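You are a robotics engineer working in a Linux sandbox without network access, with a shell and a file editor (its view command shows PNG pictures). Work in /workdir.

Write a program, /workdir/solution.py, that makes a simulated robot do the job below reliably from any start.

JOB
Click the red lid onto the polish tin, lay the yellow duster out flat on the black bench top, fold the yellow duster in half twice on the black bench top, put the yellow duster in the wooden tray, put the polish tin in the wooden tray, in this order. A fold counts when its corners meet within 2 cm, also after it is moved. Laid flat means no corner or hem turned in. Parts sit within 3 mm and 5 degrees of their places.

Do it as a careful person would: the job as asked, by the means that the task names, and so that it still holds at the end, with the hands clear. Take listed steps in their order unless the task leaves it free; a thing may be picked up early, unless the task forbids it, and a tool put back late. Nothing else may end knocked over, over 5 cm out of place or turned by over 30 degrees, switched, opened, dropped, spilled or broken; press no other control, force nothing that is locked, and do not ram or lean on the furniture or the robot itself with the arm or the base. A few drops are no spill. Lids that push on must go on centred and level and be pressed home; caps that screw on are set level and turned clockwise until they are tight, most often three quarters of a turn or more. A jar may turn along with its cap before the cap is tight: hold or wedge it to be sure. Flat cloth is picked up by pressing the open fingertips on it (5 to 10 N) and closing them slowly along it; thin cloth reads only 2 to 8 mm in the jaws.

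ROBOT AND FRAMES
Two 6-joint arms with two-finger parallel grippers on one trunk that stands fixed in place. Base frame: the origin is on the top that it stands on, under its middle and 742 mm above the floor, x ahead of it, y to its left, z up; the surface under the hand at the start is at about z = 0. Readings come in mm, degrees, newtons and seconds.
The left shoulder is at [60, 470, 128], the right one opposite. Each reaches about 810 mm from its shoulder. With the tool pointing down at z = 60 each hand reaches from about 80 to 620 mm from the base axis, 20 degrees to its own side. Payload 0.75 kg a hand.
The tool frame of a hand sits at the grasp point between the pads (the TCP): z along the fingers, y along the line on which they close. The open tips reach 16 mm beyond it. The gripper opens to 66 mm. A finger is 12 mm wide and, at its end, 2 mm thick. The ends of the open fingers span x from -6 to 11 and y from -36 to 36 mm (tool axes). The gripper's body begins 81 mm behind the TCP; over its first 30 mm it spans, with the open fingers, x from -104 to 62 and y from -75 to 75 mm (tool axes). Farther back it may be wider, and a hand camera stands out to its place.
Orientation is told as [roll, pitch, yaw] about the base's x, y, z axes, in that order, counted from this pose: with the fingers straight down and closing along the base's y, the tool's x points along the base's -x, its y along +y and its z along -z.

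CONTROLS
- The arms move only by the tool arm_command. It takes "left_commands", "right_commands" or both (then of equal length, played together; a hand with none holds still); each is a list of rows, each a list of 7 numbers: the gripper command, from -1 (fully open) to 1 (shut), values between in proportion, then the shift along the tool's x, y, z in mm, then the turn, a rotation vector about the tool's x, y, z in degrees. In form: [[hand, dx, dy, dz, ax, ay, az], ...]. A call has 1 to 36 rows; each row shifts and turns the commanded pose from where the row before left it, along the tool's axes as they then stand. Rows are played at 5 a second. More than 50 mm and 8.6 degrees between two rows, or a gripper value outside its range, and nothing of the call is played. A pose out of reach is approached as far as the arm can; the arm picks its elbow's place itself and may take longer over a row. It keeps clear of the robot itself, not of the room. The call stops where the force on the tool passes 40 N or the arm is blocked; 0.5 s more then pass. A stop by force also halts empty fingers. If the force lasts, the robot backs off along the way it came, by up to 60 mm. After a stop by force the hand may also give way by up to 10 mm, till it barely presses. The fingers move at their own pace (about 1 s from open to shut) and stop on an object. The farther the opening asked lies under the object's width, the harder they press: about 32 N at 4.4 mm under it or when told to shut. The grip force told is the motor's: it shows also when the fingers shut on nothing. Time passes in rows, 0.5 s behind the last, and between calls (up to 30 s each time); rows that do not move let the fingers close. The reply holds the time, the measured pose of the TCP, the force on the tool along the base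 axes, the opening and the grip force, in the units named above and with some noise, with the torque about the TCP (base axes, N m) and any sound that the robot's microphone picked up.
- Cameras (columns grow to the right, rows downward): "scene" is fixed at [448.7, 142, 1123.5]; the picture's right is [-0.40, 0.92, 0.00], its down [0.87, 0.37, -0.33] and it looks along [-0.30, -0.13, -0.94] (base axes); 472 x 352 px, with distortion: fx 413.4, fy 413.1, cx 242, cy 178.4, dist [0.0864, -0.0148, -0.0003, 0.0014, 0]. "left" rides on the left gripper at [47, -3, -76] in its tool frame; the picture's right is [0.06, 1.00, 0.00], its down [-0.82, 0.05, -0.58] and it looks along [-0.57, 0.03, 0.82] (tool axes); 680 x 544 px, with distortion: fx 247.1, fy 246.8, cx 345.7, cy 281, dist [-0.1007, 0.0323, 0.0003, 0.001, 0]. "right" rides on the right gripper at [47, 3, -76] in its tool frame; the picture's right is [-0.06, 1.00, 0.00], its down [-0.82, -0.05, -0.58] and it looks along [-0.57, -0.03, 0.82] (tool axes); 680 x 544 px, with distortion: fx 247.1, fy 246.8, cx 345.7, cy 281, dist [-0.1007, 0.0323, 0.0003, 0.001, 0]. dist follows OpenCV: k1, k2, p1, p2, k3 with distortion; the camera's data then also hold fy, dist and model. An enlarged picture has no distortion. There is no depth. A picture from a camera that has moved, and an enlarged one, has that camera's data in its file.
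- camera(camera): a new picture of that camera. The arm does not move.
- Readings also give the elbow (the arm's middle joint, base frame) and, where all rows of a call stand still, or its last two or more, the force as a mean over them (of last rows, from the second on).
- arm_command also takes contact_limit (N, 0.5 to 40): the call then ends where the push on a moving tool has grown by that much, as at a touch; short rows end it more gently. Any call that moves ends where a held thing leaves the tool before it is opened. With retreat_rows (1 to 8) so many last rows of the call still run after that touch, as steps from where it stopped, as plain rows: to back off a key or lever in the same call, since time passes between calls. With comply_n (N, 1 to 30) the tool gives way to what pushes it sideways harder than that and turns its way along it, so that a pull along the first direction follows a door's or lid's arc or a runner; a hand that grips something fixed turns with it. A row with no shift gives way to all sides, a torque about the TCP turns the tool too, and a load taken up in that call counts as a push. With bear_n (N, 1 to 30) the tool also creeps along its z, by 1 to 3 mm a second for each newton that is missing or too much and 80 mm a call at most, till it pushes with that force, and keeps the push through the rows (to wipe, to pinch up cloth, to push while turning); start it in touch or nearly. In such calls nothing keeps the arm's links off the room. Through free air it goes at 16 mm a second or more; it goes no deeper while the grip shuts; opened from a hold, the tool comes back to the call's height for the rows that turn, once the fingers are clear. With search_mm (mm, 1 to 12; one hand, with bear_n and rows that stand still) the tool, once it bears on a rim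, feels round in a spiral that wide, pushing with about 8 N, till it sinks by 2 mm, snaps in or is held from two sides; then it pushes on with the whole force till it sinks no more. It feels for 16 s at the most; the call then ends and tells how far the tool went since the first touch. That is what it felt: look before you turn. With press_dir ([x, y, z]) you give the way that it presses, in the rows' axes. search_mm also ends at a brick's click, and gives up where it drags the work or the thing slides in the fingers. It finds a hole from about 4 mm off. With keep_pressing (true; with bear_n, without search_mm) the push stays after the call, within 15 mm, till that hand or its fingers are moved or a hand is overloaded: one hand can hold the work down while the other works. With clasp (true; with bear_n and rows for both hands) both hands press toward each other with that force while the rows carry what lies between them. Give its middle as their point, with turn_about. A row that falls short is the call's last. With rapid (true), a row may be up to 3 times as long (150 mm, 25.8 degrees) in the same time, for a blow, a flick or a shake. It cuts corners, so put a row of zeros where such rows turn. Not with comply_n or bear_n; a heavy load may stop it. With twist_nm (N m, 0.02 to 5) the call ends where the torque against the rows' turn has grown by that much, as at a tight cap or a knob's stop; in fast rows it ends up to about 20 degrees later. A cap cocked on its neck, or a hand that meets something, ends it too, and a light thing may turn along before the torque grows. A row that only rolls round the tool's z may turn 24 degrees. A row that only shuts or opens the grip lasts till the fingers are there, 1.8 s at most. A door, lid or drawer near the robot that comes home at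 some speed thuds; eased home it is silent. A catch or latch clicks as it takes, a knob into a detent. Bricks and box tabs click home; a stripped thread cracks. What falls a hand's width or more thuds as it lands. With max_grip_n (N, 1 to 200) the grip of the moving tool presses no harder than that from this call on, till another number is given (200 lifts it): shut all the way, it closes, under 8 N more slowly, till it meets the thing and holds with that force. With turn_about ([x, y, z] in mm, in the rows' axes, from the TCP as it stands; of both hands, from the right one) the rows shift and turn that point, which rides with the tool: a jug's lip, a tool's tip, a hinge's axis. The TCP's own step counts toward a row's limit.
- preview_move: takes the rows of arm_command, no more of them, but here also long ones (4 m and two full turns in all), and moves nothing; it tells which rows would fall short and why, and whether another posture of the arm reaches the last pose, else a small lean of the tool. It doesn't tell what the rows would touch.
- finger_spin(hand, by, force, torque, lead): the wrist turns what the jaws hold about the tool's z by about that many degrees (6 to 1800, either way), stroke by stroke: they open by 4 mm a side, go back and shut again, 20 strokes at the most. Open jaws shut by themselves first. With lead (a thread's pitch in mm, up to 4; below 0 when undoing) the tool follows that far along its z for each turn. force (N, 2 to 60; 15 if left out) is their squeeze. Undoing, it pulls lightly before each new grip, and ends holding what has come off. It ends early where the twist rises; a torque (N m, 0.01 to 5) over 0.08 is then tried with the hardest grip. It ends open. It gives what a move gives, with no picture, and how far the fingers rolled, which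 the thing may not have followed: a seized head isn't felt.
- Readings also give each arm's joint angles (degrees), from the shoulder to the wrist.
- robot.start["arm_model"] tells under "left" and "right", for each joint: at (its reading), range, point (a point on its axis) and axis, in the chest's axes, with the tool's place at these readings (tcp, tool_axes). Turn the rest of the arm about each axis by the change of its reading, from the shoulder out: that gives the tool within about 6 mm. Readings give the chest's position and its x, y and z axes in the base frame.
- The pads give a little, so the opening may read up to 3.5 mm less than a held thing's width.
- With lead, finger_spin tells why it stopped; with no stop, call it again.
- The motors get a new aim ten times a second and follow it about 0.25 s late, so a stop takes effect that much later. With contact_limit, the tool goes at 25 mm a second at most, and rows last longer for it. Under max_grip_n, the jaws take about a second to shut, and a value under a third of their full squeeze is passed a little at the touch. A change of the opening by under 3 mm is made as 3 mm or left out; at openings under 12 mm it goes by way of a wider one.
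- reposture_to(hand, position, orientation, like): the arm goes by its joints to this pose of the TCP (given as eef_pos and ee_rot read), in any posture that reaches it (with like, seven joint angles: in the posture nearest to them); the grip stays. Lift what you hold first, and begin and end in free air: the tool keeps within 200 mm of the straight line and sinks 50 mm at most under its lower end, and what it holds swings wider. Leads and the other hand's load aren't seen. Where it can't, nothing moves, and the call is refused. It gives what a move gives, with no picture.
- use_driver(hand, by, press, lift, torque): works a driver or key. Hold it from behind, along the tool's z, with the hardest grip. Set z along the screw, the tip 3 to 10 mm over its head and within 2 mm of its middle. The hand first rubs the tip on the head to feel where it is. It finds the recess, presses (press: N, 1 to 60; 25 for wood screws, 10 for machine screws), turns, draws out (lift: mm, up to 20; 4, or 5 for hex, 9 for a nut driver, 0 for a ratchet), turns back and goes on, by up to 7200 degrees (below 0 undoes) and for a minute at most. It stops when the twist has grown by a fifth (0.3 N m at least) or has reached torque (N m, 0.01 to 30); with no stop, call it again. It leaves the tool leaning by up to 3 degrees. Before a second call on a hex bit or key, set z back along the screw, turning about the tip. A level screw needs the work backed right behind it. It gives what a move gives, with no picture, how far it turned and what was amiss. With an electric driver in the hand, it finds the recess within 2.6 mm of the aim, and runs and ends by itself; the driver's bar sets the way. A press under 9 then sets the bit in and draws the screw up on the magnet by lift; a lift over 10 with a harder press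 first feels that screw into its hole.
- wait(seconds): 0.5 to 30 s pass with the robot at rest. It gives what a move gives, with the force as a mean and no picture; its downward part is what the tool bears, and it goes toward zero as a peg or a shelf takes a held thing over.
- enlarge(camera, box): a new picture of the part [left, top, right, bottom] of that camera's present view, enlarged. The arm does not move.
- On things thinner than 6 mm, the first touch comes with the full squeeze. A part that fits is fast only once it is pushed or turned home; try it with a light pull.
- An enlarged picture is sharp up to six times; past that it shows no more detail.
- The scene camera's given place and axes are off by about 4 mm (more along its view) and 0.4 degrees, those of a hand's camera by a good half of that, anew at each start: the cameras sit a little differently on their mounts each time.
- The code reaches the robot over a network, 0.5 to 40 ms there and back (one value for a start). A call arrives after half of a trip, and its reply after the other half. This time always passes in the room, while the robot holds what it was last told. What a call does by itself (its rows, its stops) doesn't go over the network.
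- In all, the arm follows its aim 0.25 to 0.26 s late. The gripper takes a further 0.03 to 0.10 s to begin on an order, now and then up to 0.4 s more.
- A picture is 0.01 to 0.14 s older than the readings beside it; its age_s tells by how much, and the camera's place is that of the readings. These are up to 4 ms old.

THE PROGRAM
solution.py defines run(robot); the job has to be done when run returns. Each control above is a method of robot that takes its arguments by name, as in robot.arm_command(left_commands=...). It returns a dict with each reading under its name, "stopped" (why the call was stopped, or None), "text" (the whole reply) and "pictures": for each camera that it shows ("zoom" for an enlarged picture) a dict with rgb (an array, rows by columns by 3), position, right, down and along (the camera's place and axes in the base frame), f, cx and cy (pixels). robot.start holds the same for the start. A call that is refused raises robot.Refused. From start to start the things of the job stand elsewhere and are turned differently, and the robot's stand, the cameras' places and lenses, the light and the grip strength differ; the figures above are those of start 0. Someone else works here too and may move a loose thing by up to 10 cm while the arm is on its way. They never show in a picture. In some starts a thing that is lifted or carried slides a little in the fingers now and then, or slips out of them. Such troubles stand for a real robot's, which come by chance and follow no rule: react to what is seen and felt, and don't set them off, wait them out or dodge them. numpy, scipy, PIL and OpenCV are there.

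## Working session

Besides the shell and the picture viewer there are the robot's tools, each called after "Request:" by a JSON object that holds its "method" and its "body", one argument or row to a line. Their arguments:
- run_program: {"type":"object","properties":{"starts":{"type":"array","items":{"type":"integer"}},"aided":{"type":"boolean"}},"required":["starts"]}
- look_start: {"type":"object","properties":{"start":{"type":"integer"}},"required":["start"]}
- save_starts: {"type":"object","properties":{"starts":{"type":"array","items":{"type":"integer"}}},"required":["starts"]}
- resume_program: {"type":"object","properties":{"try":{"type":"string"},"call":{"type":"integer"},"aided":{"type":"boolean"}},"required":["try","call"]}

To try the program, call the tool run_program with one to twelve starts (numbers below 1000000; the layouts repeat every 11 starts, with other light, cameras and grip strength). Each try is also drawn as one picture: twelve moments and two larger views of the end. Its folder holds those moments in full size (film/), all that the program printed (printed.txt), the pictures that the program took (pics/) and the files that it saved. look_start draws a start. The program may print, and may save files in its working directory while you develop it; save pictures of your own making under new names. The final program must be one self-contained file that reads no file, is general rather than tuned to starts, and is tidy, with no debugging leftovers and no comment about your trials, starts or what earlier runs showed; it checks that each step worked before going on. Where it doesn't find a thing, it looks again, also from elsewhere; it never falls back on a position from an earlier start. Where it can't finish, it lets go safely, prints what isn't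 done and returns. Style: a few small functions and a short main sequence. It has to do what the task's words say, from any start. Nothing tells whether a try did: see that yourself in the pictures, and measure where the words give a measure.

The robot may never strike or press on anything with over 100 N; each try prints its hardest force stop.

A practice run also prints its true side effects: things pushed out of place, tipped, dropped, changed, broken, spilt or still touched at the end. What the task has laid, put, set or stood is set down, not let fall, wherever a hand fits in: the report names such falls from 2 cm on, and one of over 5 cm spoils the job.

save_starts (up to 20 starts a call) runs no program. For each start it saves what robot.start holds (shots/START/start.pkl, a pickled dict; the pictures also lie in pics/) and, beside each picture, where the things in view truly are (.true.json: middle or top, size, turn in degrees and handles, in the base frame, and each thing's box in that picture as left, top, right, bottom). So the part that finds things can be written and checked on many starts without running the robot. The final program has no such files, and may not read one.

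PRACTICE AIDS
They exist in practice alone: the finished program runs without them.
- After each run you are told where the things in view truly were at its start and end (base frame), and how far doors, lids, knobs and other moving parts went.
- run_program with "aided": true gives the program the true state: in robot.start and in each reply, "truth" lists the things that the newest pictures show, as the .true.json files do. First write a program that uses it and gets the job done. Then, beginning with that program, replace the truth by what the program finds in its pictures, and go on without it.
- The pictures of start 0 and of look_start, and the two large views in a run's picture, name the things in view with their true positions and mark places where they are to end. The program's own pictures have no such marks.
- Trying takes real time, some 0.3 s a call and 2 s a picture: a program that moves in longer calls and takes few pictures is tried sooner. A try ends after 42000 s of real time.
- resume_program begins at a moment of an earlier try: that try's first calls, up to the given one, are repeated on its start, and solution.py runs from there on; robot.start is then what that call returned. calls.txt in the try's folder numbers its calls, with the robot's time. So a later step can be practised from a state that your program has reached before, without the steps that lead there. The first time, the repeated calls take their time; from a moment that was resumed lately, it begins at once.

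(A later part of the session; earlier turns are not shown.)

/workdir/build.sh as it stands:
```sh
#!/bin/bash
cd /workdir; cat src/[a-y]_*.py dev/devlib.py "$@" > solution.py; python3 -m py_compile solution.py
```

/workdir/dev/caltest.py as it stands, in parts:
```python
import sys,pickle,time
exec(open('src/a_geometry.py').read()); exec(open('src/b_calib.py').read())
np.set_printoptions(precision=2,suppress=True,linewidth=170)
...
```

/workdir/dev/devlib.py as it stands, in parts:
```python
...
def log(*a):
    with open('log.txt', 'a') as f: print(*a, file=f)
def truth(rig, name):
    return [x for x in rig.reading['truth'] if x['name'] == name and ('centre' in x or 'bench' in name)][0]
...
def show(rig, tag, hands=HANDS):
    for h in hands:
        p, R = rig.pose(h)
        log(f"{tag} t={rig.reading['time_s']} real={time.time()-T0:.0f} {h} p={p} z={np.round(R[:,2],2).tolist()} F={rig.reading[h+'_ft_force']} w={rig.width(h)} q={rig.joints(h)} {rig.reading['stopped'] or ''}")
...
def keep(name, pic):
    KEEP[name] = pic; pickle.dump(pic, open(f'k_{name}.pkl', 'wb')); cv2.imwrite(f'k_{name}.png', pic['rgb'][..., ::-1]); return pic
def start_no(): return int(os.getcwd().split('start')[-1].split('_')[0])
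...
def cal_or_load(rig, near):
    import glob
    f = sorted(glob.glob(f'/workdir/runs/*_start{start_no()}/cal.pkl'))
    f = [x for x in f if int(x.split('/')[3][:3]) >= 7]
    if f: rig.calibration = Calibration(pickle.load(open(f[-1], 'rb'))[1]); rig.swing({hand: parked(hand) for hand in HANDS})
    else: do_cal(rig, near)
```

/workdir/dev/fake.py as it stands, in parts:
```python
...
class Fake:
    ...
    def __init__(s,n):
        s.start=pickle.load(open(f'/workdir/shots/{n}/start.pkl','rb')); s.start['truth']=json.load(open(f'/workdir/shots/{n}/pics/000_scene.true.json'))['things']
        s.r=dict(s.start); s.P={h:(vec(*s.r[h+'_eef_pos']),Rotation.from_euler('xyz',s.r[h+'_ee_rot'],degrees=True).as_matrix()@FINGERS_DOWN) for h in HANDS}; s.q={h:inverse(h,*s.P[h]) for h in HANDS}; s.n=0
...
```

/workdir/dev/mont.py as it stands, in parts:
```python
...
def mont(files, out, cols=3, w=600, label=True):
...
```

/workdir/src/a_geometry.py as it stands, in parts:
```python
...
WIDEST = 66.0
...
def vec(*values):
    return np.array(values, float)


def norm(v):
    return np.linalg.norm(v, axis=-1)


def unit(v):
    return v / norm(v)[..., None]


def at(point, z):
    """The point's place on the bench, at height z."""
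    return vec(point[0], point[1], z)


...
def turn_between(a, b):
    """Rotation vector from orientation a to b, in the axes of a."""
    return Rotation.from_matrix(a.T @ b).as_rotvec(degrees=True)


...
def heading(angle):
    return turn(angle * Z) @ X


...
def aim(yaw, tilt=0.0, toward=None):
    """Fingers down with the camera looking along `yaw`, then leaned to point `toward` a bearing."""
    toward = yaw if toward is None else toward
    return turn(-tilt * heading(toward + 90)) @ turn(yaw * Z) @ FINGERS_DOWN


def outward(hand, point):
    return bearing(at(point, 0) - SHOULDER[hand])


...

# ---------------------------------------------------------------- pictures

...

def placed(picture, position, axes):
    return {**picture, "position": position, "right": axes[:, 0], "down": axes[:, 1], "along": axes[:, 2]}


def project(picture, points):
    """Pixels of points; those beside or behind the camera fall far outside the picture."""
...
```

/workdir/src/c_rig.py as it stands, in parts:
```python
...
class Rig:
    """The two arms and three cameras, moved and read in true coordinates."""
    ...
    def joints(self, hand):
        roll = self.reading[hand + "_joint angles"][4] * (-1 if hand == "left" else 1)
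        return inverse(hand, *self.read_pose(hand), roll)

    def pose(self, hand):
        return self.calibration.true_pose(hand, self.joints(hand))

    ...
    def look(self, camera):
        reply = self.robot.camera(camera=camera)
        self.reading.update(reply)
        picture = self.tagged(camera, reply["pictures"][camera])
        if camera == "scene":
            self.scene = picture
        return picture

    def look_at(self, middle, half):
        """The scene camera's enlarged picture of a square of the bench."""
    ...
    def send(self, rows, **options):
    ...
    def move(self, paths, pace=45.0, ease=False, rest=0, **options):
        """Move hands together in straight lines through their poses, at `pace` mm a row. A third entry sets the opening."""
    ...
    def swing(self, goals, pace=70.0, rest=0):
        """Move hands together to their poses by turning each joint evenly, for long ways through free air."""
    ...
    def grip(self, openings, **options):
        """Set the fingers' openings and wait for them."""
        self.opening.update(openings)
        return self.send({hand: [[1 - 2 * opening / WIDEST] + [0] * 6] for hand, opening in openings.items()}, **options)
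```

View /workdir/v/a.png

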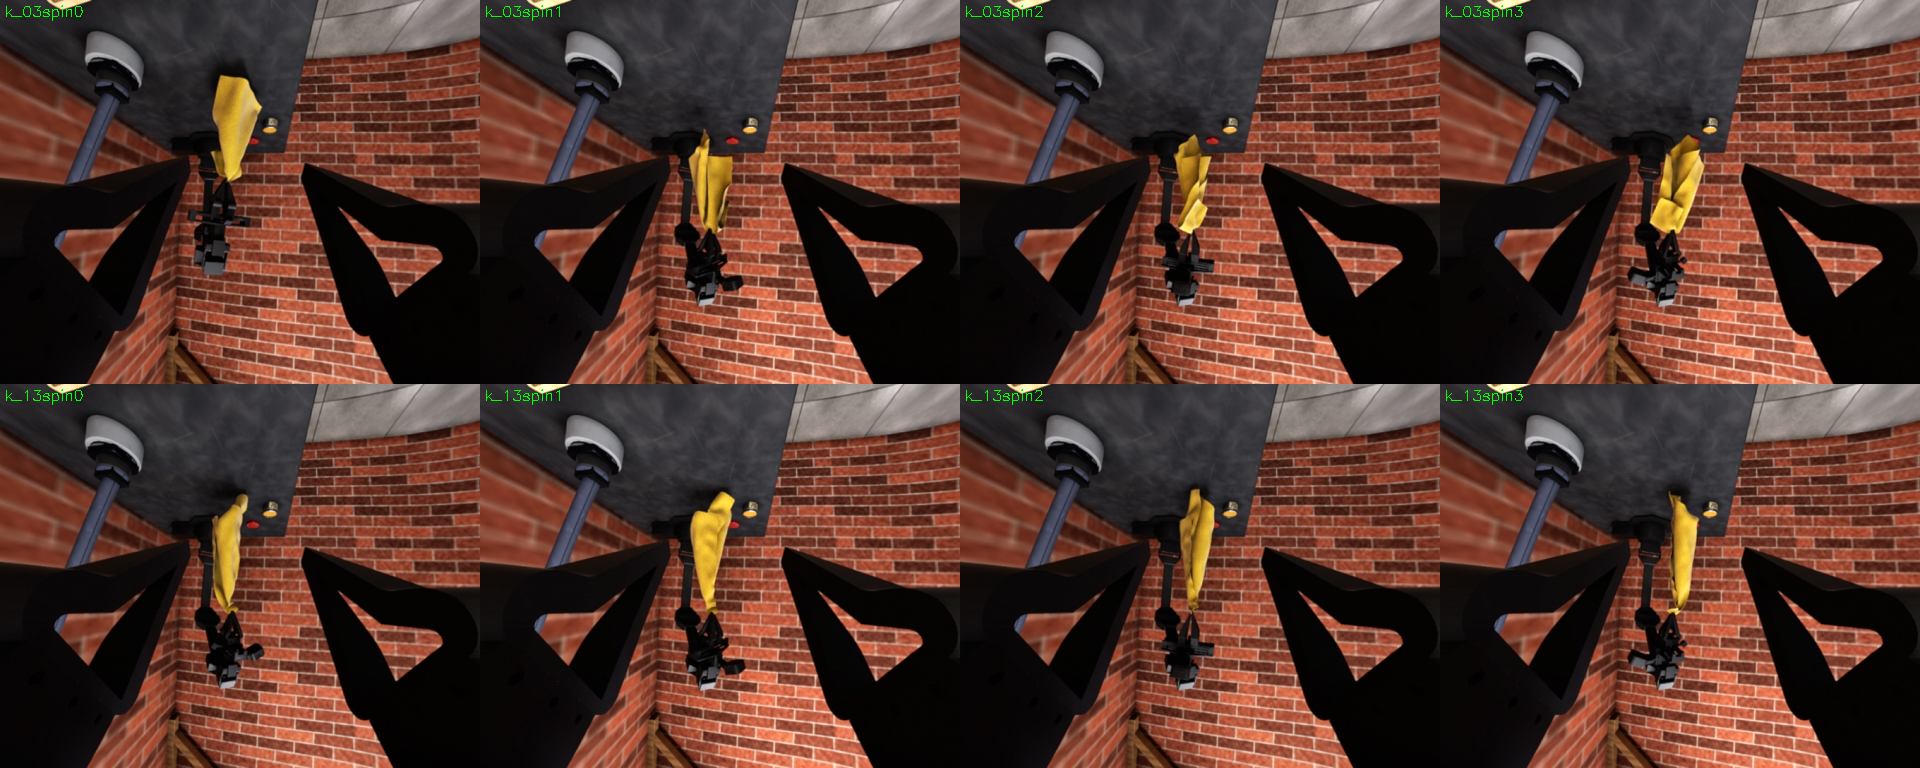

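```bash
cd /workdir && cat > dev/o4.py <<'EOF'
import sys,glob,pickle,runpy,numpy as np,cv2
sys.path.insert(0,'dev'); from mont import mont
exec(open('src/a_geometry.py').read())
ims=[]
for run in sys.argv[1:]:
  for f in sorted(glob.glob(f'runs/{run}/k_?3spin?.pkl')):
    pic=pickle.load(open(f,'rb')); C,(p,R)=pickle.load(open(f.replace('/k_','/t_'),'rb'))
    if p[2]<350 or norm(C-p).min()>45: continue
    # virtual upright view: vertical plane through the holder
    d=unit(at(p-pic['position'],0)); u=np.cross(d,Z)
    xs,zs=np.meshgrid(np.arange(-110,110,.8),np.arange(420,-10,-.8))
    P=at(p,0)+xs[...,None]*u+zs[...,None]*Z
    px=project(pic,P).reshape(*xs.shape,2).astype(np.float32)
    im=cv2.remap(pic['rgb'],px,None,cv2.INTER_CUBIC)[...,::-1].copy()
    for c in C:
        w=c-pic['position']; t=((p-pic['position'])@d)/(w@d); q=pic['position']+t*w
        cv2.circle(im,(int(((q-p)@u+110)/.8),int((420-q[2])/.8)),6,(255,0,0) if (c-p)@d>0 else (0,255,0),1)
    cv2.putText(im,run[9:]+' '+f[-11:-4],(4,16),0,0.5,(255,255,255),1)
    ims.append(im)
print(len(ims)); mont(ims,'v/a.png',8,240)
EOF
python3 dev/o4.py 008_start{1,5,10,12,16,31}
```

```text
39
```

View /workdir/v/a.png

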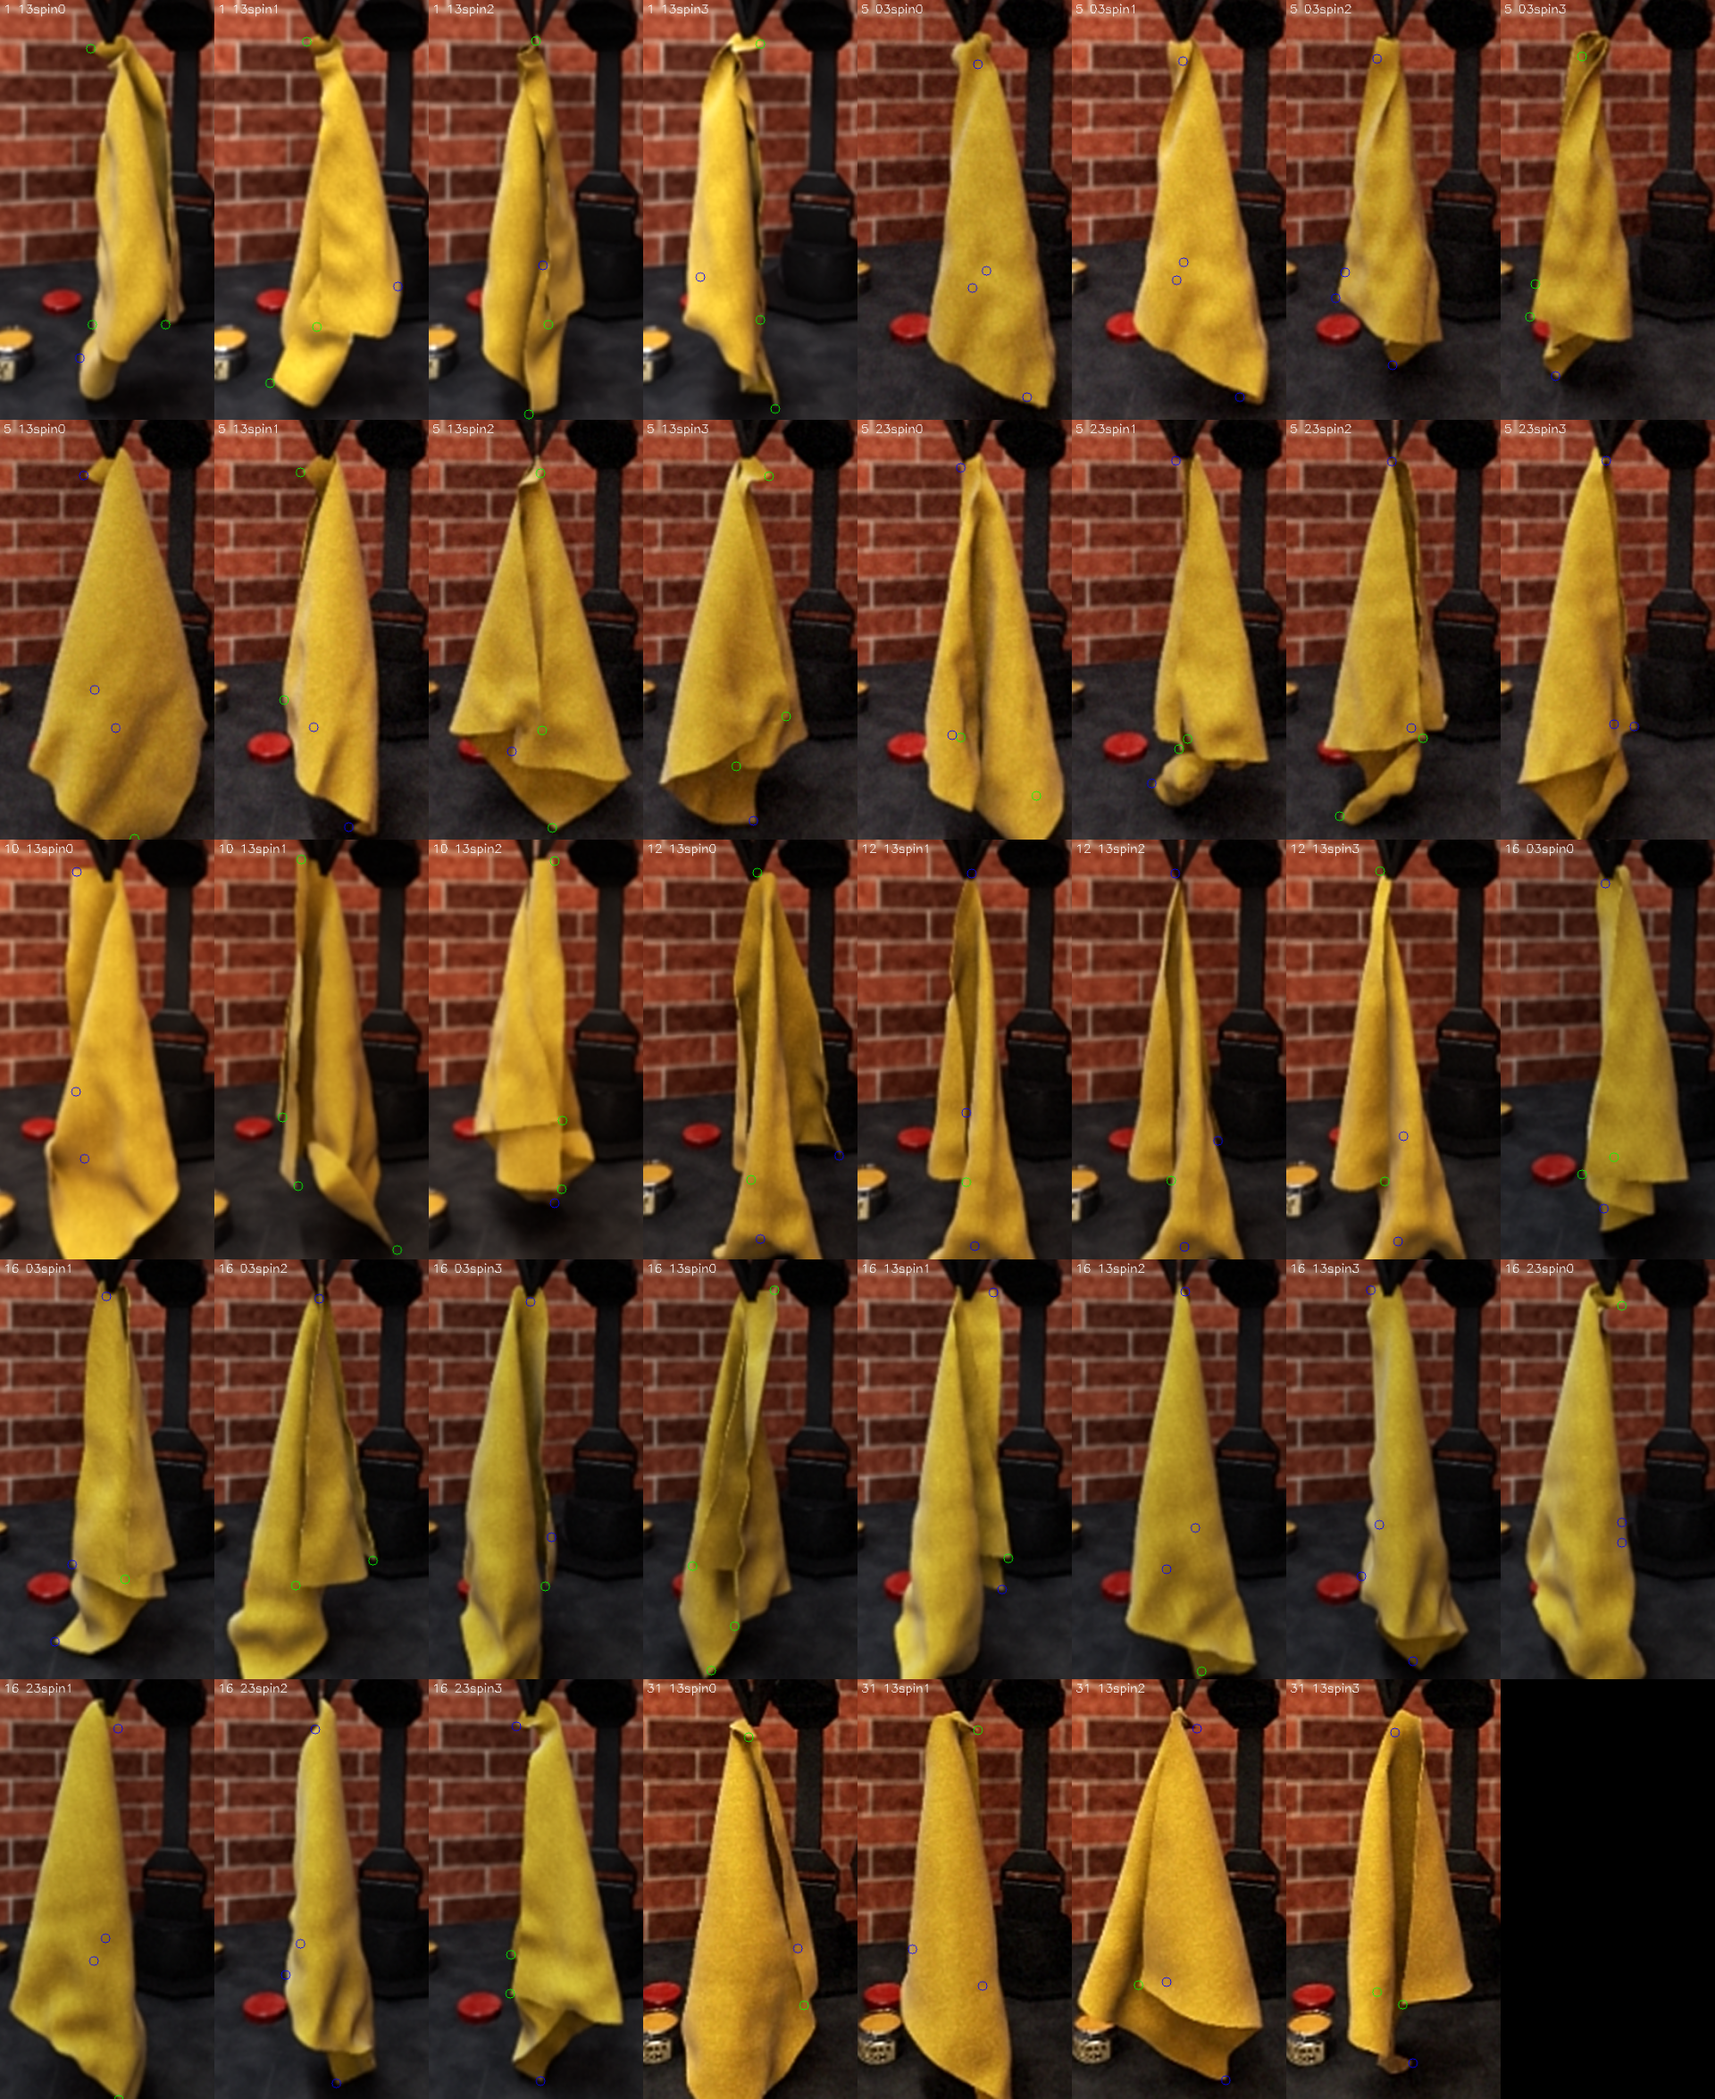

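```bash
cd /workdir && python3 - <<'EOF'
import sys,glob,pickle,json,numpy as np,cv2
sys.path.insert(0,'dev'); from mont import mont
exec(open('src/a_geometry.py').read())
ims=[]
for n in range(20):
    s=pickle.load(open(f'shots/{n}/start.pkl','rb')); pic=s['pictures']['scene']
    im=pic['rgb'][...,::-1].copy(); sg=-1 if n%11==7 else 1
    px=project(pic,[vec(60,40*sg,0),vec(400,40*sg,0),vec(400,-360*sg,0),vec(60,-360*sg,0)])
    cv2.polylines(im,[np.int32(px)],True,(0,255,0),1); cv2.putText(im,str(n),(4,20),0,0.7,(0,255,0),2)
    ims.append(im)
mont(ims,'v/a.png',4,472)
print(json.dumps(json.load(open('shots/0/pics/000_scene.true.json'))['things']))
EOF
```

```text
[{"name": "polish tin", "centre": [277.0, -281.0, 18.0], "size": [54.0, 54.0, 36.0], "yaw": 155.0, "tilt": 0, "foot_top_z": [0.0, 36.0], "box": [114, 187, 137, 209]}, {"name": "polish tin lid", "centre": [351.0, -390.0, 7.0], "size": [57.0, 57.0, 13.0], "yaw": 147.0, "tilt": 0, "foot_top_z": [0.0, 13.0], "box": [66, 197, 90, 218]}, {"name": "yellow duster", "centre": [-152.0, -170.0, 23.0], "corners": [[-210.0, -278.0, 16.0], [-102.0, -223.0, 1.0], [-106.0, -56.0, 2.0], [-205.0, -87.0, 12.0]], "top_z": 84.0, "own_corners": [[-109.0, -198.0, 1.0], [-106.0, -56.0, 2.0], [-104.0, -203.0, 45.0], [-201.0, -278.0, 1.0]], "lies_open": 0.23, "box": [201, 59, 259, 117]}, {"name": "black bench top", "top": [90.0, -100.0, 0.0], "size": [1280.0, 620.0], "yaw": 90.0}, {"name": "wooden tray", "top": [218.0, 224.0, 6.0], "size": [226.0, 306.0], "yaw": 96.0}, {"name": "wooden tray", "centre": [218.0, 224.0, 14.0], "size": [240.0, 320.0, 28.0], "yaw": 96.0, "tilt": 0, "foot_top_z": [0.0, 28.0], "box": [244, 184, 364, 329]}]
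```

View /workdir/v/a.png

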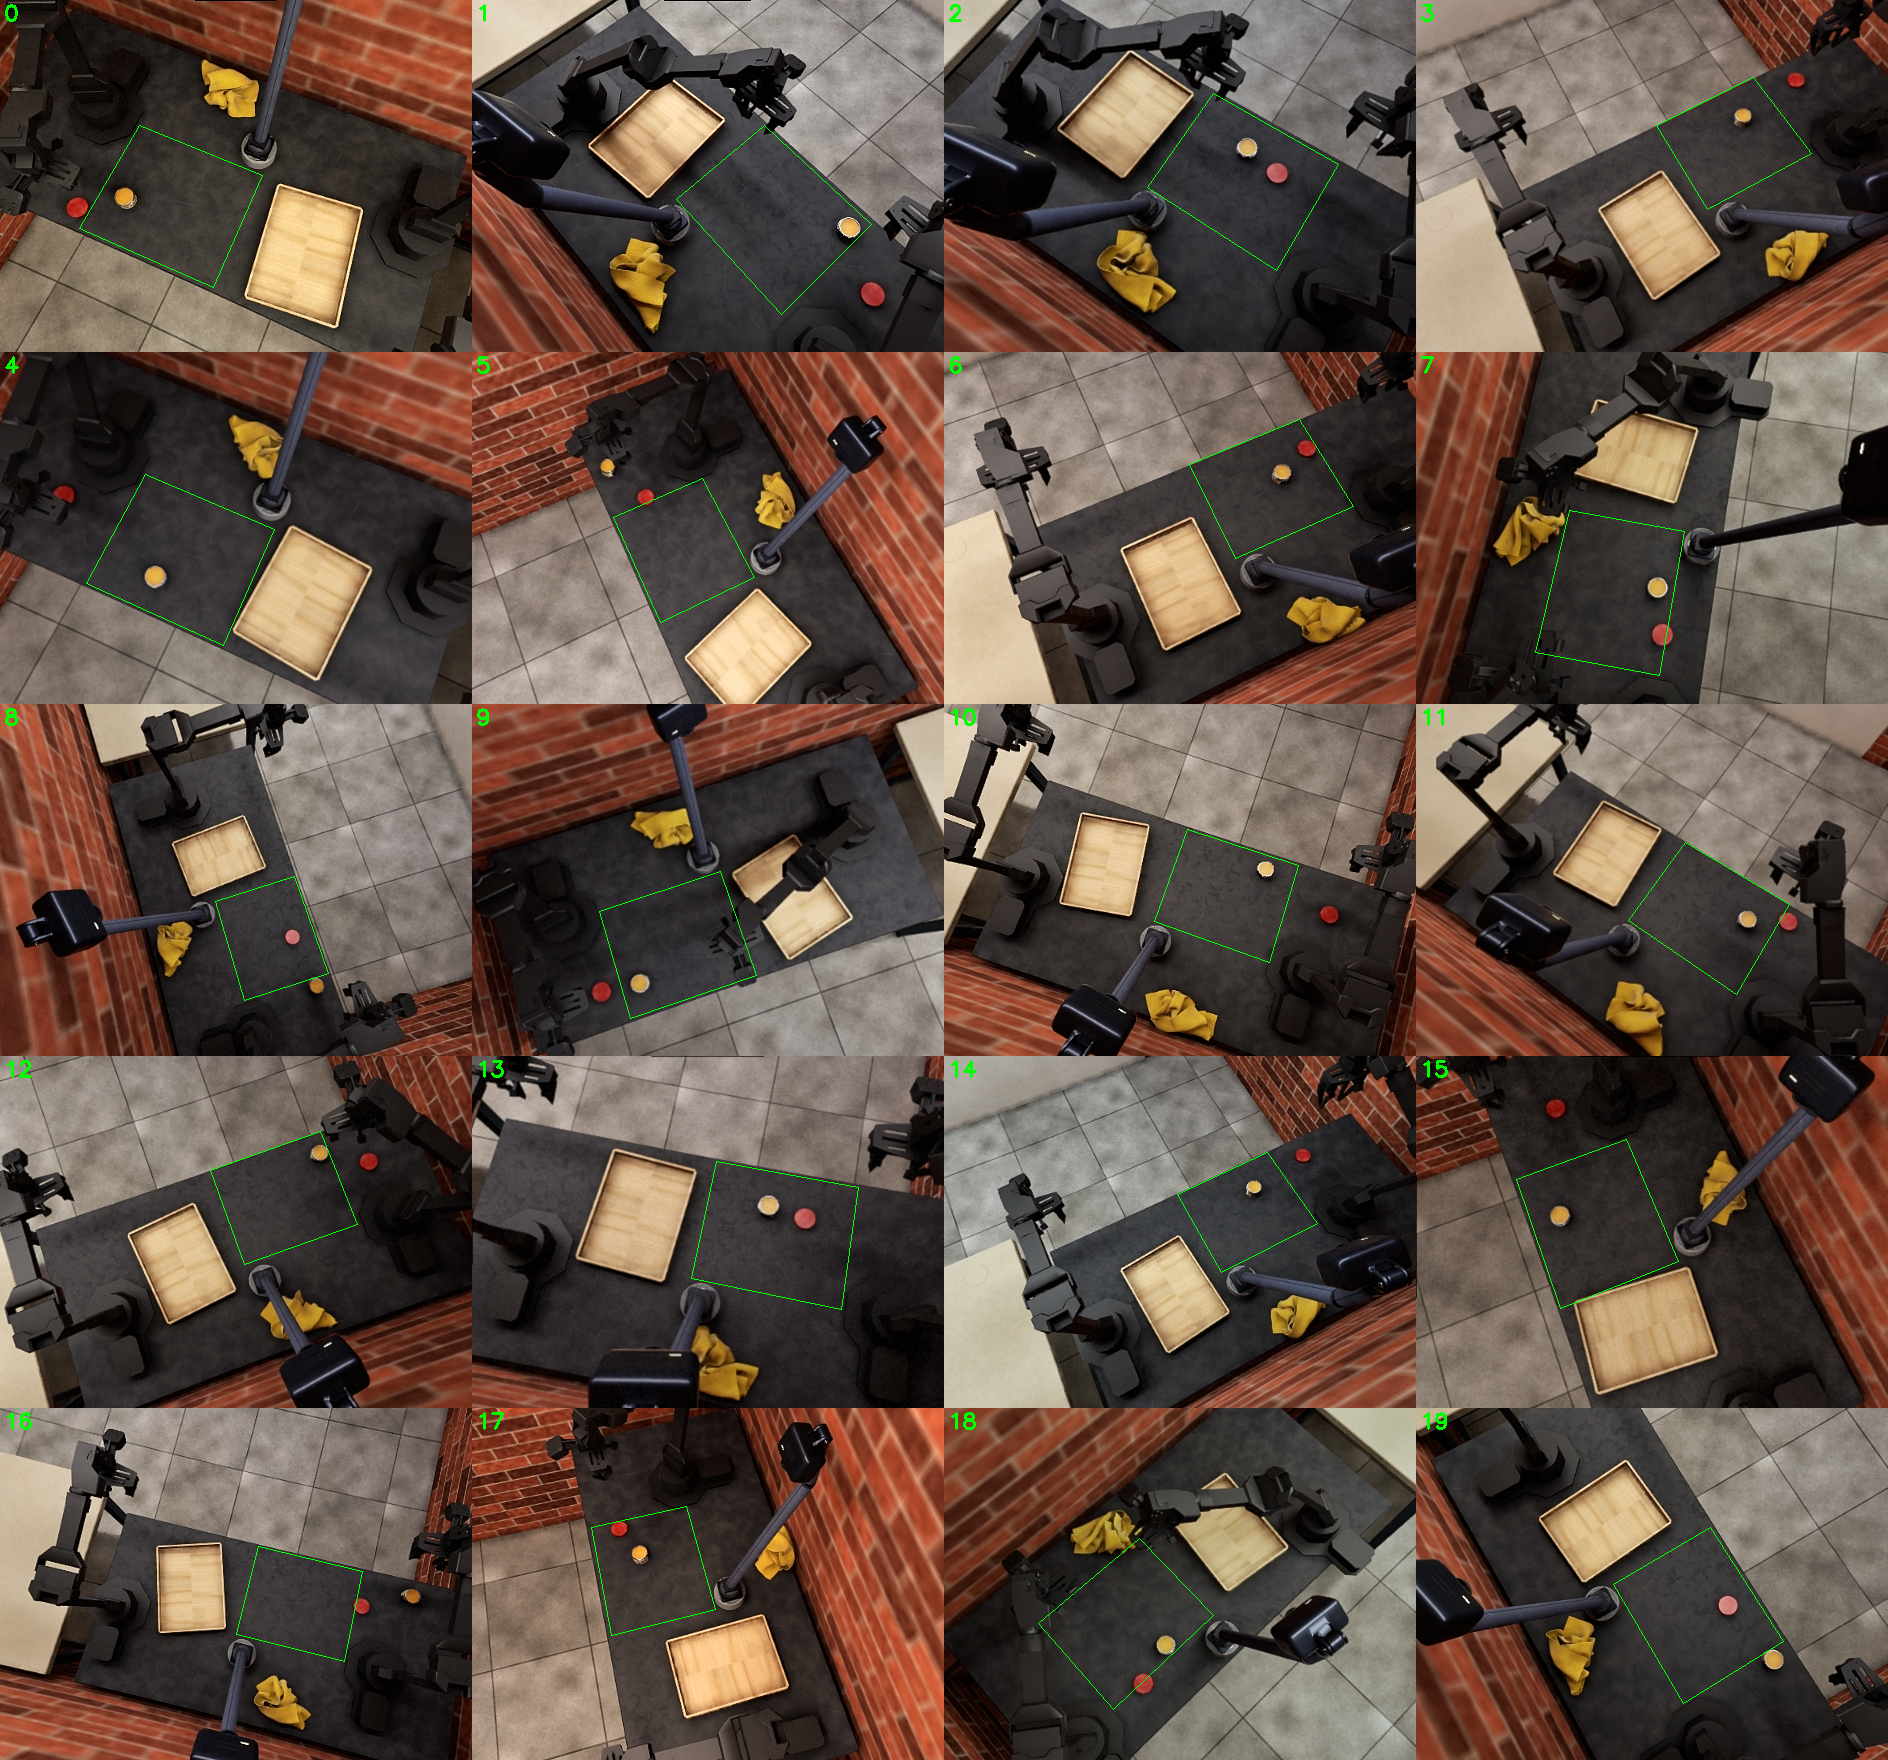

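```bash
cd /workdir && python3 - <<'EOF'
import sys,glob,pickle,json,numpy as np,cv2
exec(open('src/a_geometry.py').read())
np.set_printoptions(precision=2,suppress=True,linewidth=200)
def hsv(rgb): return cv2.cvtColor(np.float32(rgb).reshape(-1,1,3)/255,cv2.COLOR_RGB2HSV)[:,0]
for n in range(20):
    s=pickle.load(open(f'shots/{n}/start.pkl','rb')); pic=s['pictures']['scene']; T=json.load(open(f'shots/{n}/pics/000_scene.true.json'))['things']
    out=f'{n:2d} '
    for name,r,z in (('yellow duster',30,30),('wooden tray',110,6),('polish tin lid',8,13),('polish tin',8,35)):
        t=[x for x in T if x['name']==name and 'centre' in x]
        if not t: out+=' -- '; continue
        c=at(t[0]['centre'],z); P=c+np.c_[np.random.uniform(-r,r,(300,2)),np.zeros(300)]
        px=np.int32(project(pic,P)+.5); px=np.clip(px,0,[471,351]); h=hsv(pic['rgb'][px[:,1],px[:,0]]); h=h[h[:,2]>.25]
        if not len(h): out+=' -- '; continue
        q=np.percentile(h,[5,50,95],axis=0)
        out+=f'| {name[-4:]} H{q[0,0]:3.0f},{q[1,0]:3.0f},{q[2,0]:3.0f} S{q[0,1]:.2f},{q[1,1]:.2f},{q[2,1]:.2f} V{q[1,2]:.2f} '
    print(out)
EOF
ls runs/008_start1/pics | head -20; ls runs/007_start1
```

```text
 0 | ster H 38, 44, 46 S0.71,0.79,0.94 V0.89 | tray H 35, 38, 40 S0.37,0.40,0.52 V0.96 |  lid H  3,  4,  5 S0.79,0.83,0.86 V0.74 |  tin H 37, 38, 38 S0.76,0.79,0.82 V0.91 
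 1 | ster H 37, 41, 43 S0.75,0.82,0.90 V0.75 | tray H 28, 33, 37 S0.28,0.38,0.49 V0.86 |  lid H  0,  1,  1 S0.65,0.68,0.71 V0.64 |  tin H 34, 37, 38 S0.53,0.55,0.59 V0.92 
 2 | ster H 34, 40, 42 S0.60,0.83,0.96 V0.61 | tray H 30, 37, 39 S0.26,0.32,0.44 V0.83 |  lid H  0,359,359 S0.46,0.49,0.52 V0.74 |  tin H 39, 40, 41 S0.50,0.52,0.53 V0.86 
 3 | ster H 35, 40, 43 S0.69,0.79,0.97 V0.71  -- |  lid H  2,  2,  3 S0.82,0.86,0.87 V0.68 |  tin H 35, 37, 39 S0.66,0.71,0.73 V0.85 
 4 | ster H 36, 40, 44 S0.62,0.77,0.89 V0.70 | tray H 33, 37, 37 S0.32,0.36,0.45 V0.88 |  lid H  2,  2,  3 S0.62,0.88,0.92 V0.51 |  tin H 40, 40, 41 S0.63,0.67,0.69 V0.91 
 5 | ster H 37, 40, 42 S0.70,0.75,0.91 V0.76 | tray H 34, 36, 37 S0.27,0.31,0.40 V0.98 |  lid H  2,  2,  3 S0.76,0.79,0.82 V0.77 |  tin H 38, 39, 39 S0.74,0.77,0.79 V0.90 
 6 | ster H 36, 40, 42 S0.72,0.80,0.90 V0.72  -- |  lid H  2,  3,  3 S0.77,0.82,0.84 V0.66 |  tin H 34, 37, 38 S0.65,0.71,0.72 V0.84 
 7 | ster H 34, 39, 42 S0.66,0.85,1.00 V0.56 | tray H 30, 38, 41 S0.35,0.41,0.52 V0.79 |  lid H  3,  4,  4 S0.61,0.62,0.63 V0.70 |  tin H 41, 42, 43 S0.60,0.61,0.62 V0.84 
 8 | ster H 38, 41, 43 S0.75,0.82,0.92 V0.69 | tray H 33, 36, 38 S0.30,0.35,0.44 V0.85 |  lid H  1,  2,  3 S0.43,0.43,0.45 V0.79 |  tin H 33, 34, 35 S0.76,0.79,0.81 V0.72 
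 9 | ster H 40, 44, 47 S0.73,0.78,0.82 V0.76 | tray H 31, 38, 40 S0.23,0.28,0.45 V0.88 |  lid H  1,  1,  2 S0.74,0.76,0.81 V0.61 |  tin H 40, 40, 41 S0.63,0.65,0.67 V0.83 
10 | ster H 36, 42, 44 S0.68,0.80,0.84 V0.76 | tray H 34, 36, 37 S0.30,0.33,0.41 V0.90 |  lid H  2,  3,  3 S0.79,0.89,0.93 V0.55 |  tin H 38, 40, 40 S0.37,0.51,0.53 V0.91 
11 | ster H 34, 42, 44 S0.61,0.78,0.92 V0.75 | tray H 33, 36, 37 S0.34,0.36,0.44 V0.85 |  lid H  1,  1,  2 S0.65,0.69,0.70 V0.69 |  tin H 34, 36, 38 S0.52,0.61,0.62 V0.81 
12 | ster H 36, 40,243 S0.17,0.81,0.86 V0.62 | tray H 31, 37, 38 S0.32,0.36,0.47 V0.86 |  lid H  2,  3,  4 S0.76,0.82,0.85 V0.62 |  tin H 35, 37, 39 S0.68,0.71,0.74 V0.78 
13 | ster H 33, 37, 40 S0.66,0.84,0.99 V0.56 | tray H 31, 33, 35 S0.31,0.34,0.43 V0.84 |  lid H  0,  2,  3 S0.51,0.55,0.60 V0.74 |  tin H 36, 37, 38 S0.48,0.49,0.51 V0.89 
14 | ster H 40, 44, 46 S0.67,0.78,0.93 V0.73 | tray H 34, 40, 42 S0.26,0.32,0.42 V0.85 |  lid H  1,  2,  3 S0.78,0.81,0.86 V0.65 |  tin H 41, 42, 42 S0.62,0.66,0.67 V0.88 
15 | ster H 31, 40,266 S0.12,0.71,0.83 V0.59 | tray H 32, 34, 36 S0.37,0.41,0.49 V0.78 |  lid H  1,  3,  4 S0.89,0.94,0.98 V0.51 |  tin H 37, 39, 39 S0.67,0.68,0.71 V0.82 
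16 | ster H 36, 39, 41 S0.65,0.81,0.91 V0.71 | tray H 32, 35, 37 S0.32,0.36,0.44 V0.88 |  lid H  1,  2,  3 S0.72,0.76,0.78 V0.68 |  tin H 31, 31, 32 S0.82,0.84,0.87 V0.69 
17 | ster H 32, 37, 40 S0.72,0.80,0.98 V0.86  -- |  lid H  3,  4,  5 S0.77,0.84,0.88 V0.79 |  tin H 35, 36, 36 S0.73,0.77,0.79 V0.98 
18 | ster H 37, 44, 49 S0.61,0.76,1.00 V0.64 | tray H 37, 43, 46 S0.07,0.35,0.45 V0.75 |  lid H  2,  3,  5 S0.66,0.69,0.74 V0.69 |  tin H 44, 45, 46 S0.63,0.67,0.70 V0.80 
19 | ster H 38, 41, 43 S0.74,0.83,0.91 V0.70 | tray H 35, 38, 39 S0.32,0.36,0.44 V0.86 |  lid H  4,  4,  6 S0.39,0.40,0.41 V0.82 |  tin H 39, 39, 40 S0.61,0.63,0.66 V0.84 
000_left.json
000_left.png
000_right.json
000_right.png
000_scene.json
000_scene.png
002_scene.json
002_scene.png
012_scene.json
012_scene.png
013_zoom.json
013_zoom.png
015_right.json
015_right.png
021_right.json
021_right.png
024_left.json
024_left.png
026_left.json
026_left.png
cal.pkl
calls.txt
film
film.png
k_1hang.pkl
k_1hang.png
k_2tail.pkl
k_2tail.png
k_3pre.pkl
k_3pre.png
k_4shut.pkl
k_4shut.png
k_5a.pkl
k_5a.png
k_60.pkl
k_60.png
k_61.pkl
k_61.png
k_62.pkl
k_62.png
k_63.pkl
k_63.png
k_7kite.pkl
k_7kite.png
log.txt
pics
printed.txt
solution.py
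```

```bash
cd /workdir && cat > dev/e6.py <<'EOF'
def tell(rig, tag):
    rig.look('scene'); a, b = truth(rig, 'polish tin'), truth(rig, 'polish tin lid')
    log(tag, 'tin', a['centre'], a['tilt'], 'lid', b['centre'], b['tilt'], {k: v for k, v in b.items() if k not in ('centre', 'tilt', 'size', 'box', 'name')})
def fine(rig, hand, goal):
    for i in range(4):
        e = rig.pose(hand)[0] - goal[0]; log('   fine', i, e, turn_between(goal[1], rig.pose(hand)[1]))
        if norm(e) < 0.8: break
        rig.move({hand: [goal]}, rest=1)
def run(robot):
    rig = Rig(robot); near, far = 'right', 'left'; n = start_no()
    cal_or_load(rig, near); rig.swing({near: (vec(250, -100, 250), aim(60))}); rig.look('scene')
    if not [x for x in rig.reading['truth'] if x['name'] == 'polish tin lid']: return
    tin, lid = vec(*truth(rig, 'polish tin')['centre']), vec(*truth(rig, 'polish tin lid')['centre']); tell(rig, 'start')
    keep('z_tin', rig.look_at(tin, 90)); keep('z_lid', rig.look_at(lid, 90)); pickle.dump((tin, lid), open('t.pkl', 'wb'))
    Rt, Rl = aim(outward(near, tin)), aim(outward(near, lid))
    rig.swing({near: (at(tin, 130), Rt)}); rig.move({near: [(at(tin, 85), Rt)]}, ease=True, rest=2); keep('tin', rig.look(near))
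    rig.move({near: [(at(tin, 110), Rt), (at(lid, 110), Rl), (at(lid, 55), Rl)]}, ease=True, rest=2); fine(rig, near, (at(lid, 55), Rl)); keep('lid', rig.look(near))
    rig.move({near: [(at(lid, 21), Rl)]}, pace=12, ease=True, rest=1); fine(rig, near, (at(lid, 21), Rl)); keep('lid2', rig.look(near))
    rig.grip({near: 0}, max_grip_n=20); show(rig, 'shut', [near]); keep('lid3', rig.look(near)); tell(rig, 'shut'); zg = rig.pose(near)[0][2]
    back = at(tin, 80) - 60*heading(outward(near, tin))
    rig.move({near: [(at(lid, 80), Rl), (back, Rt)]}, pace=30, ease=True, rest=2); keep('tin2', rig.look(near)); tell(rig, 'held'); show(rig, 'held', [near])
    g = at(tin, zg + 36 + 8)
    rig.move({near: [(at(tin, 80), Rt), (g, Rt)]}, pace=20, ease=True, rest=1); fine(rig, near, (g, Rt)); keep('over', rig.look(near)); tell(rig, 'over'); show(rig, 'over', [near])
    for f in (6, 14, 25):
        rig.send({near: [[1] + [0]*6]*8}, bear_n=f); show(rig, f'bear {f}', [near]); log(rig.reading['text']); tell(rig, 'pressed')
    rig.command[near] = rig.joints(near); keep('pressed', rig.look(near))
    rig.grip({near: WIDEST}); rig.move({near: [(at(tin, 90), Rt)]}, pace=20, rest=2); keep('done', rig.look(near)); tell(rig, 'released')
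    rig.move({near: [(at(tin, 64), Rt, 0)]}, pace=15, rest=3, max_grip_n=200); fine(rig, near, (at(tin, 64), Rt))
    rig.send({near: [[1] + [0]*6]*10}, bear_n=28); show(rig, f'thumb', [near]); log(rig.reading['text']); tell(rig, 'thumbed'); rig.command[near] = rig.joints(near)
    rig.move({near: [(at(tin, 90), Rt, WIDEST)]}, pace=20, rest=4); keep('done2', rig.look(near)); tell(rig, 'end')
EOF
./build.sh dev/e6.py && python3 dev/fake.py 1
```

```text
time 45.29999999999999 calls 33
```

Request:
{"method": "run_program", "body": {
  "starts": [1,5,10,12,16,31],
  "aided": true
}}

```text
start 1: the program crashed; ended at 32 s after 34 calls; force stops 5, the hardest at 46 N; side effects: none; picture: runs/009_start1/film.png
truly, at the start (base frame, mm): polish tin middle [333.0, -314.0, 18.0], turned 115.0 degrees; polish tin lid middle [255.0, -461.0, 7.0], turned 87.0 degrees; yellow duster middle [-141.0, -60.0, 23.0], its own corners [[-80.0, -84.0, 1.0], [-99.0, 50.0, 2.0], [-107.0, -101.0, 10.0], [-190.0, -172.0, 1.0]], 22% lying open; black bench top top [90.0, 0.0, 0.0], turned 90.0 degrees; wooden tray top [145.0, 232.0, 6.0], turned 97.0 degrees; wooden tray middle [145.0, 232.0, 14.0], turned 97.0 degrees
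truly, at the end (base frame, mm): polish tin middle [333.0, -314.0, 18.0], turned 115.0 degrees; yellow duster middle [-141.0, -60.0, 23.0], its own corners [[-80.0, -84.0, 1.0], [-99.0, 50.0, 2.0], [-107.0, -101.0, 10.0], [-190.0, -172.0, 1.0]], 22% lying open; black bench top top [90.0, 0.0, 0.0], turned 90.0 degrees; wooden tray top [145.0, 232.0, 6.0], turned 97.0 degrees; wooden tray middle [145.0, 232.0, 14.0], turned 97.0 degrees
Traceback (most recent call last):
  File "solution.py", line 524, in run
    rig.move({near: [(at(tin, 80), Rt), (g, Rt)]}, pace=20, ease=True, rest=1); fine(rig, near, (g, Rt)); keep('over', rig.look(near)); tell(rig, 'over'); show(rig, 'over', [near])
                                                                                                                                        ~~~~^^^^^^^^^^^^^
  File "solution.py", line 503, in tell
    rig.look('scene'); a, b = truth(rig, 'polish tin'), truth(rig, 'polish tin lid')
                                                        ~~~~~^^^^^^^^^^^^^^^^^^^^^^^
  File "solution.py", line 480, in truth
    return [x for x in rig.reading['truth'] if x['name'] == name and ('centre' in x or 'bench' in name)][0]
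           ~~~~~~~~~~~~~~~~~~~~~~~~~~~~~~~~~~~~~~~~~~~~~~~~~~~~~~~~~~~~~~~~~~~~~~~~~~~~~~~~~~~~~~~~~~~~~^^^
IndexError: list index out of range

start 5: the program ran to its end; ended at 46 s after 53 calls; force stops 1, the hardest at 46 N; side effects: none; picture: runs/009_start5/film.png
truly, at the start (base frame, mm): polish tin middle [343.0, -540.0, 18.0], turned 112.0 degrees; polish tin lid middle [269.0, -383.0, 7.0], turned -113.0 degrees; yellow duster middle [-134.0, -170.0, 24.0], its own corners [[-75.0, -199.0, 1.0], [-100.0, -77.0, 2.0], [-114.0, -216.0, 42.0], [-145.0, -284.0, 1.0]], 21% lying open; black bench top top [90.0, -100.0, 0.0], turned 90.0 degrees; wooden tray top [188.0, 238.0, 6.0], turned 107.0 degrees; wooden tray middle [188.0, 238.0, 14.0], turned 107.0 degrees
truly, at the end (base frame, mm): polish tin middle [343.0, -447.0, 18.0], turned 112.0 degrees; polish tin lid middle [356.0, -545.0, 7.0], turned -150.0 degrees; yellow duster middle [-134.0, -170.0, 24.0], its own corners [[-75.0, -199.0, 1.0], [-100.0, -77.0, 2.0], [-114.0, -216.0, 42.0], [-145.0, -284.0, 1.0]], 21% lying open; black bench top top [90.0, -100.0, 0.0], turned 90.0 degrees; wooden tray top [188.0, 238.0, 6.0], turned 107.0 degrees; wooden tray middle [188.0, 238.0, 14.0], turned 107.0 degrees

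start 10: the program ran to its end; ended at 45 s after 52 calls; force stops 0; side effects: none; picture: runs/009_start10/film.png
truly, at the start (base frame, mm): polish tin middle [343.0, -267.0, 18.0], turned 96.0 degrees; polish tin lid middle [268.0, -511.0, 7.0], turned 130.0 degrees; yellow duster middle [-189.0, -143.0, 22.0], its own corners [[-142.0, -154.0, 1.0], [-171.0, -23.0, 1.0], [-146.0, -175.0, 12.0], [-155.0, -261.0, 1.0]], 23% lying open; black bench top top [90.0, -100.0, 0.0], turned 90.0 degrees; wooden tray top [189.0, 247.0, 6.0], turned 99.0 degrees; wooden tray middle [189.0, 247.0, 14.0], turned 99.0 degrees
truly, at the end (base frame, mm): polish tin middle [349.0, -272.0, 18.0], turned 99.0 degrees; polish tin lid middle [349.0, -272.0, 33.0], turned -176.0 degrees; yellow duster middle [-189.0, -143.0, 22.0], its own corners [[-142.0, -154.0, 1.0], [-171.0, -23.0, 1.0], [-146.0, -175.0, 12.0], [-155.0, -261.0, 1.0]], 23% lying open; black bench top top [90.0, -100.0, 0.0], turned 90.0 degrees; wooden tray top [189.0, 247.0, 6.0], turned 99.0 degrees; wooden tray middle [189.0, 247.0, 14.0], turned 99.0 degrees

start 12: the program ran to its end; ended at 46 s after 55 calls; force stops 0; side effects: none; picture: runs/009_start12/film.png
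truly, at the start (base frame, mm): polish tin middle [333.0, -314.0, 18.0], turned 115.0 degrees; polish tin lid middle [254.0, -461.0, 7.0], turned 87.0 degrees; yellow duster middle [-141.0, -60.0, 23.0], its own corners [[-80.0, -84.0, 1.0], [-99.0, 50.0, 2.0], [-107.0, -101.0, 10.0], [-190.0, -171.0, 1.0]], 22% lying open; black bench top top [90.0, 0.0, 0.0], turned 90.0 degrees; wooden tray top [145.0, 232.0, 6.0], turned 97.0 degrees; wooden tray middle [145.0, 232.0, 14.0], turned 97.0 degrees
truly, at the end (base frame, mm): polish tin middle [332.0, -305.0, 18.0], turned 111.0 degrees; polish tin lid middle [332.0, -305.0, 33.0], turned 110.0 degrees; yellow duster middle [-141.0, -60.0, 23.0], its own corners [[-80.0, -84.0, 1.0], [-99.0, 50.0, 2.0], [-107.0, -101.0, 10.0], [-190.0, -171.0, 1.0]], 22% lying open; black bench top top [90.0, 0.0, 0.0], turned 90.0 degrees; wooden tray top [145.0, 232.0, 6.0], turned 97.0 degrees; wooden tray middle [145.0, 232.0, 14.0], turned 97.0 degrees

start 16: the program ran to its end; ended at 48 s after 55 calls; force stops 0; side effects: none; picture: runs/009_start16/film.png
truly, at the start (base frame, mm): polish tin middle [343.0, -540.0, 18.0], turned 112.0 degrees; polish tin lid middle [269.0, -383.0, 7.0], turned -113.0 degrees; yellow duster middle [-135.0, -170.0, 24.0], its own corners [[-75.0, -199.0, 1.0], [-100.0, -77.0, 2.0], [-114.0, -216.0, 42.0], [-145.0, -284.0, 1.0]], 21% lying open; black bench top top [90.0, -100.0, 0.0], turned 90.0 degrees; wooden tray top [188.0, 237.0, 6.0], turned 107.0 degrees; wooden tray middle [188.0, 237.0, 14.0], turned 107.0 degrees
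truly, at the end (base frame, mm): polish tin middle [337.0, -542.0, 18.0], turned 119.0 degrees; polish tin lid middle [357.0, -567.0, 26.0], turned -135.0 degrees; yellow duster middle [-135.0, -170.0, 24.0], its own corners [[-75.0, -199.0, 1.0], [-100.0, -77.0, 2.0], [-114.0, -216.0, 42.0], [-145.0, -284.0, 1.0]], 21% lying open; black bench top top [90.0, -100.0, 0.0], turned 90.0 degrees; wooden tray top [188.0, 237.0, 6.0], turned 107.0 degrees; wooden tray middle [188.0, 237.0, 14.0], turned 107.0 degrees

start 31: the program ran to its end; ended at 40 s after 49 calls; force stops 1, the hardest at 42 N; side effects: none; picture: runs/009_start31/film.png
truly, at the start (base frame, mm): polish tin middle [309.0, -303.0, 18.0], turned 141.0 degrees; polish tin lid middle [295.0, -422.0, 7.0], turned -18.0 degrees; yellow duster middle [-132.0, -77.0, 25.0], its own corners [[-83.0, -110.0, 1.0], [-99.0, 26.0, 2.0], [-110.0, -138.0, 14.0], [-179.0, -189.0, 1.0]], 20% lying open; black bench top top [90.0, 0.0, 0.0], turned 90.0 degrees; wooden tray top [206.0, 222.0, 6.0], turned 104.0 degrees; wooden tray middle [206.0, 222.0, 14.0], turned 104.0 degrees
truly, at the end (base frame, mm): polish tin middle [309.0, -299.0, 18.0], turned 138.0 degrees; polish tin lid middle [312.0, -292.0, 38.0], turned 1.0 degrees; yellow duster middle [-132.0, -77.0, 25.0], its own corners [[-83.0, -110.0, 1.0], [-99.0, 26.0, 2.0], [-110.0, -138.0, 14.0], [-179.0, -189.0, 1.0]], 20% lying open; black bench top top [90.0, 0.0, 0.0], turned 90.0 degrees; wooden tray top [206.0, 222.0, 6.0], turned 104.0 degrees; wooden tray middle [206.0, 222.0, 14.0], turned 104.0 degrees
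```

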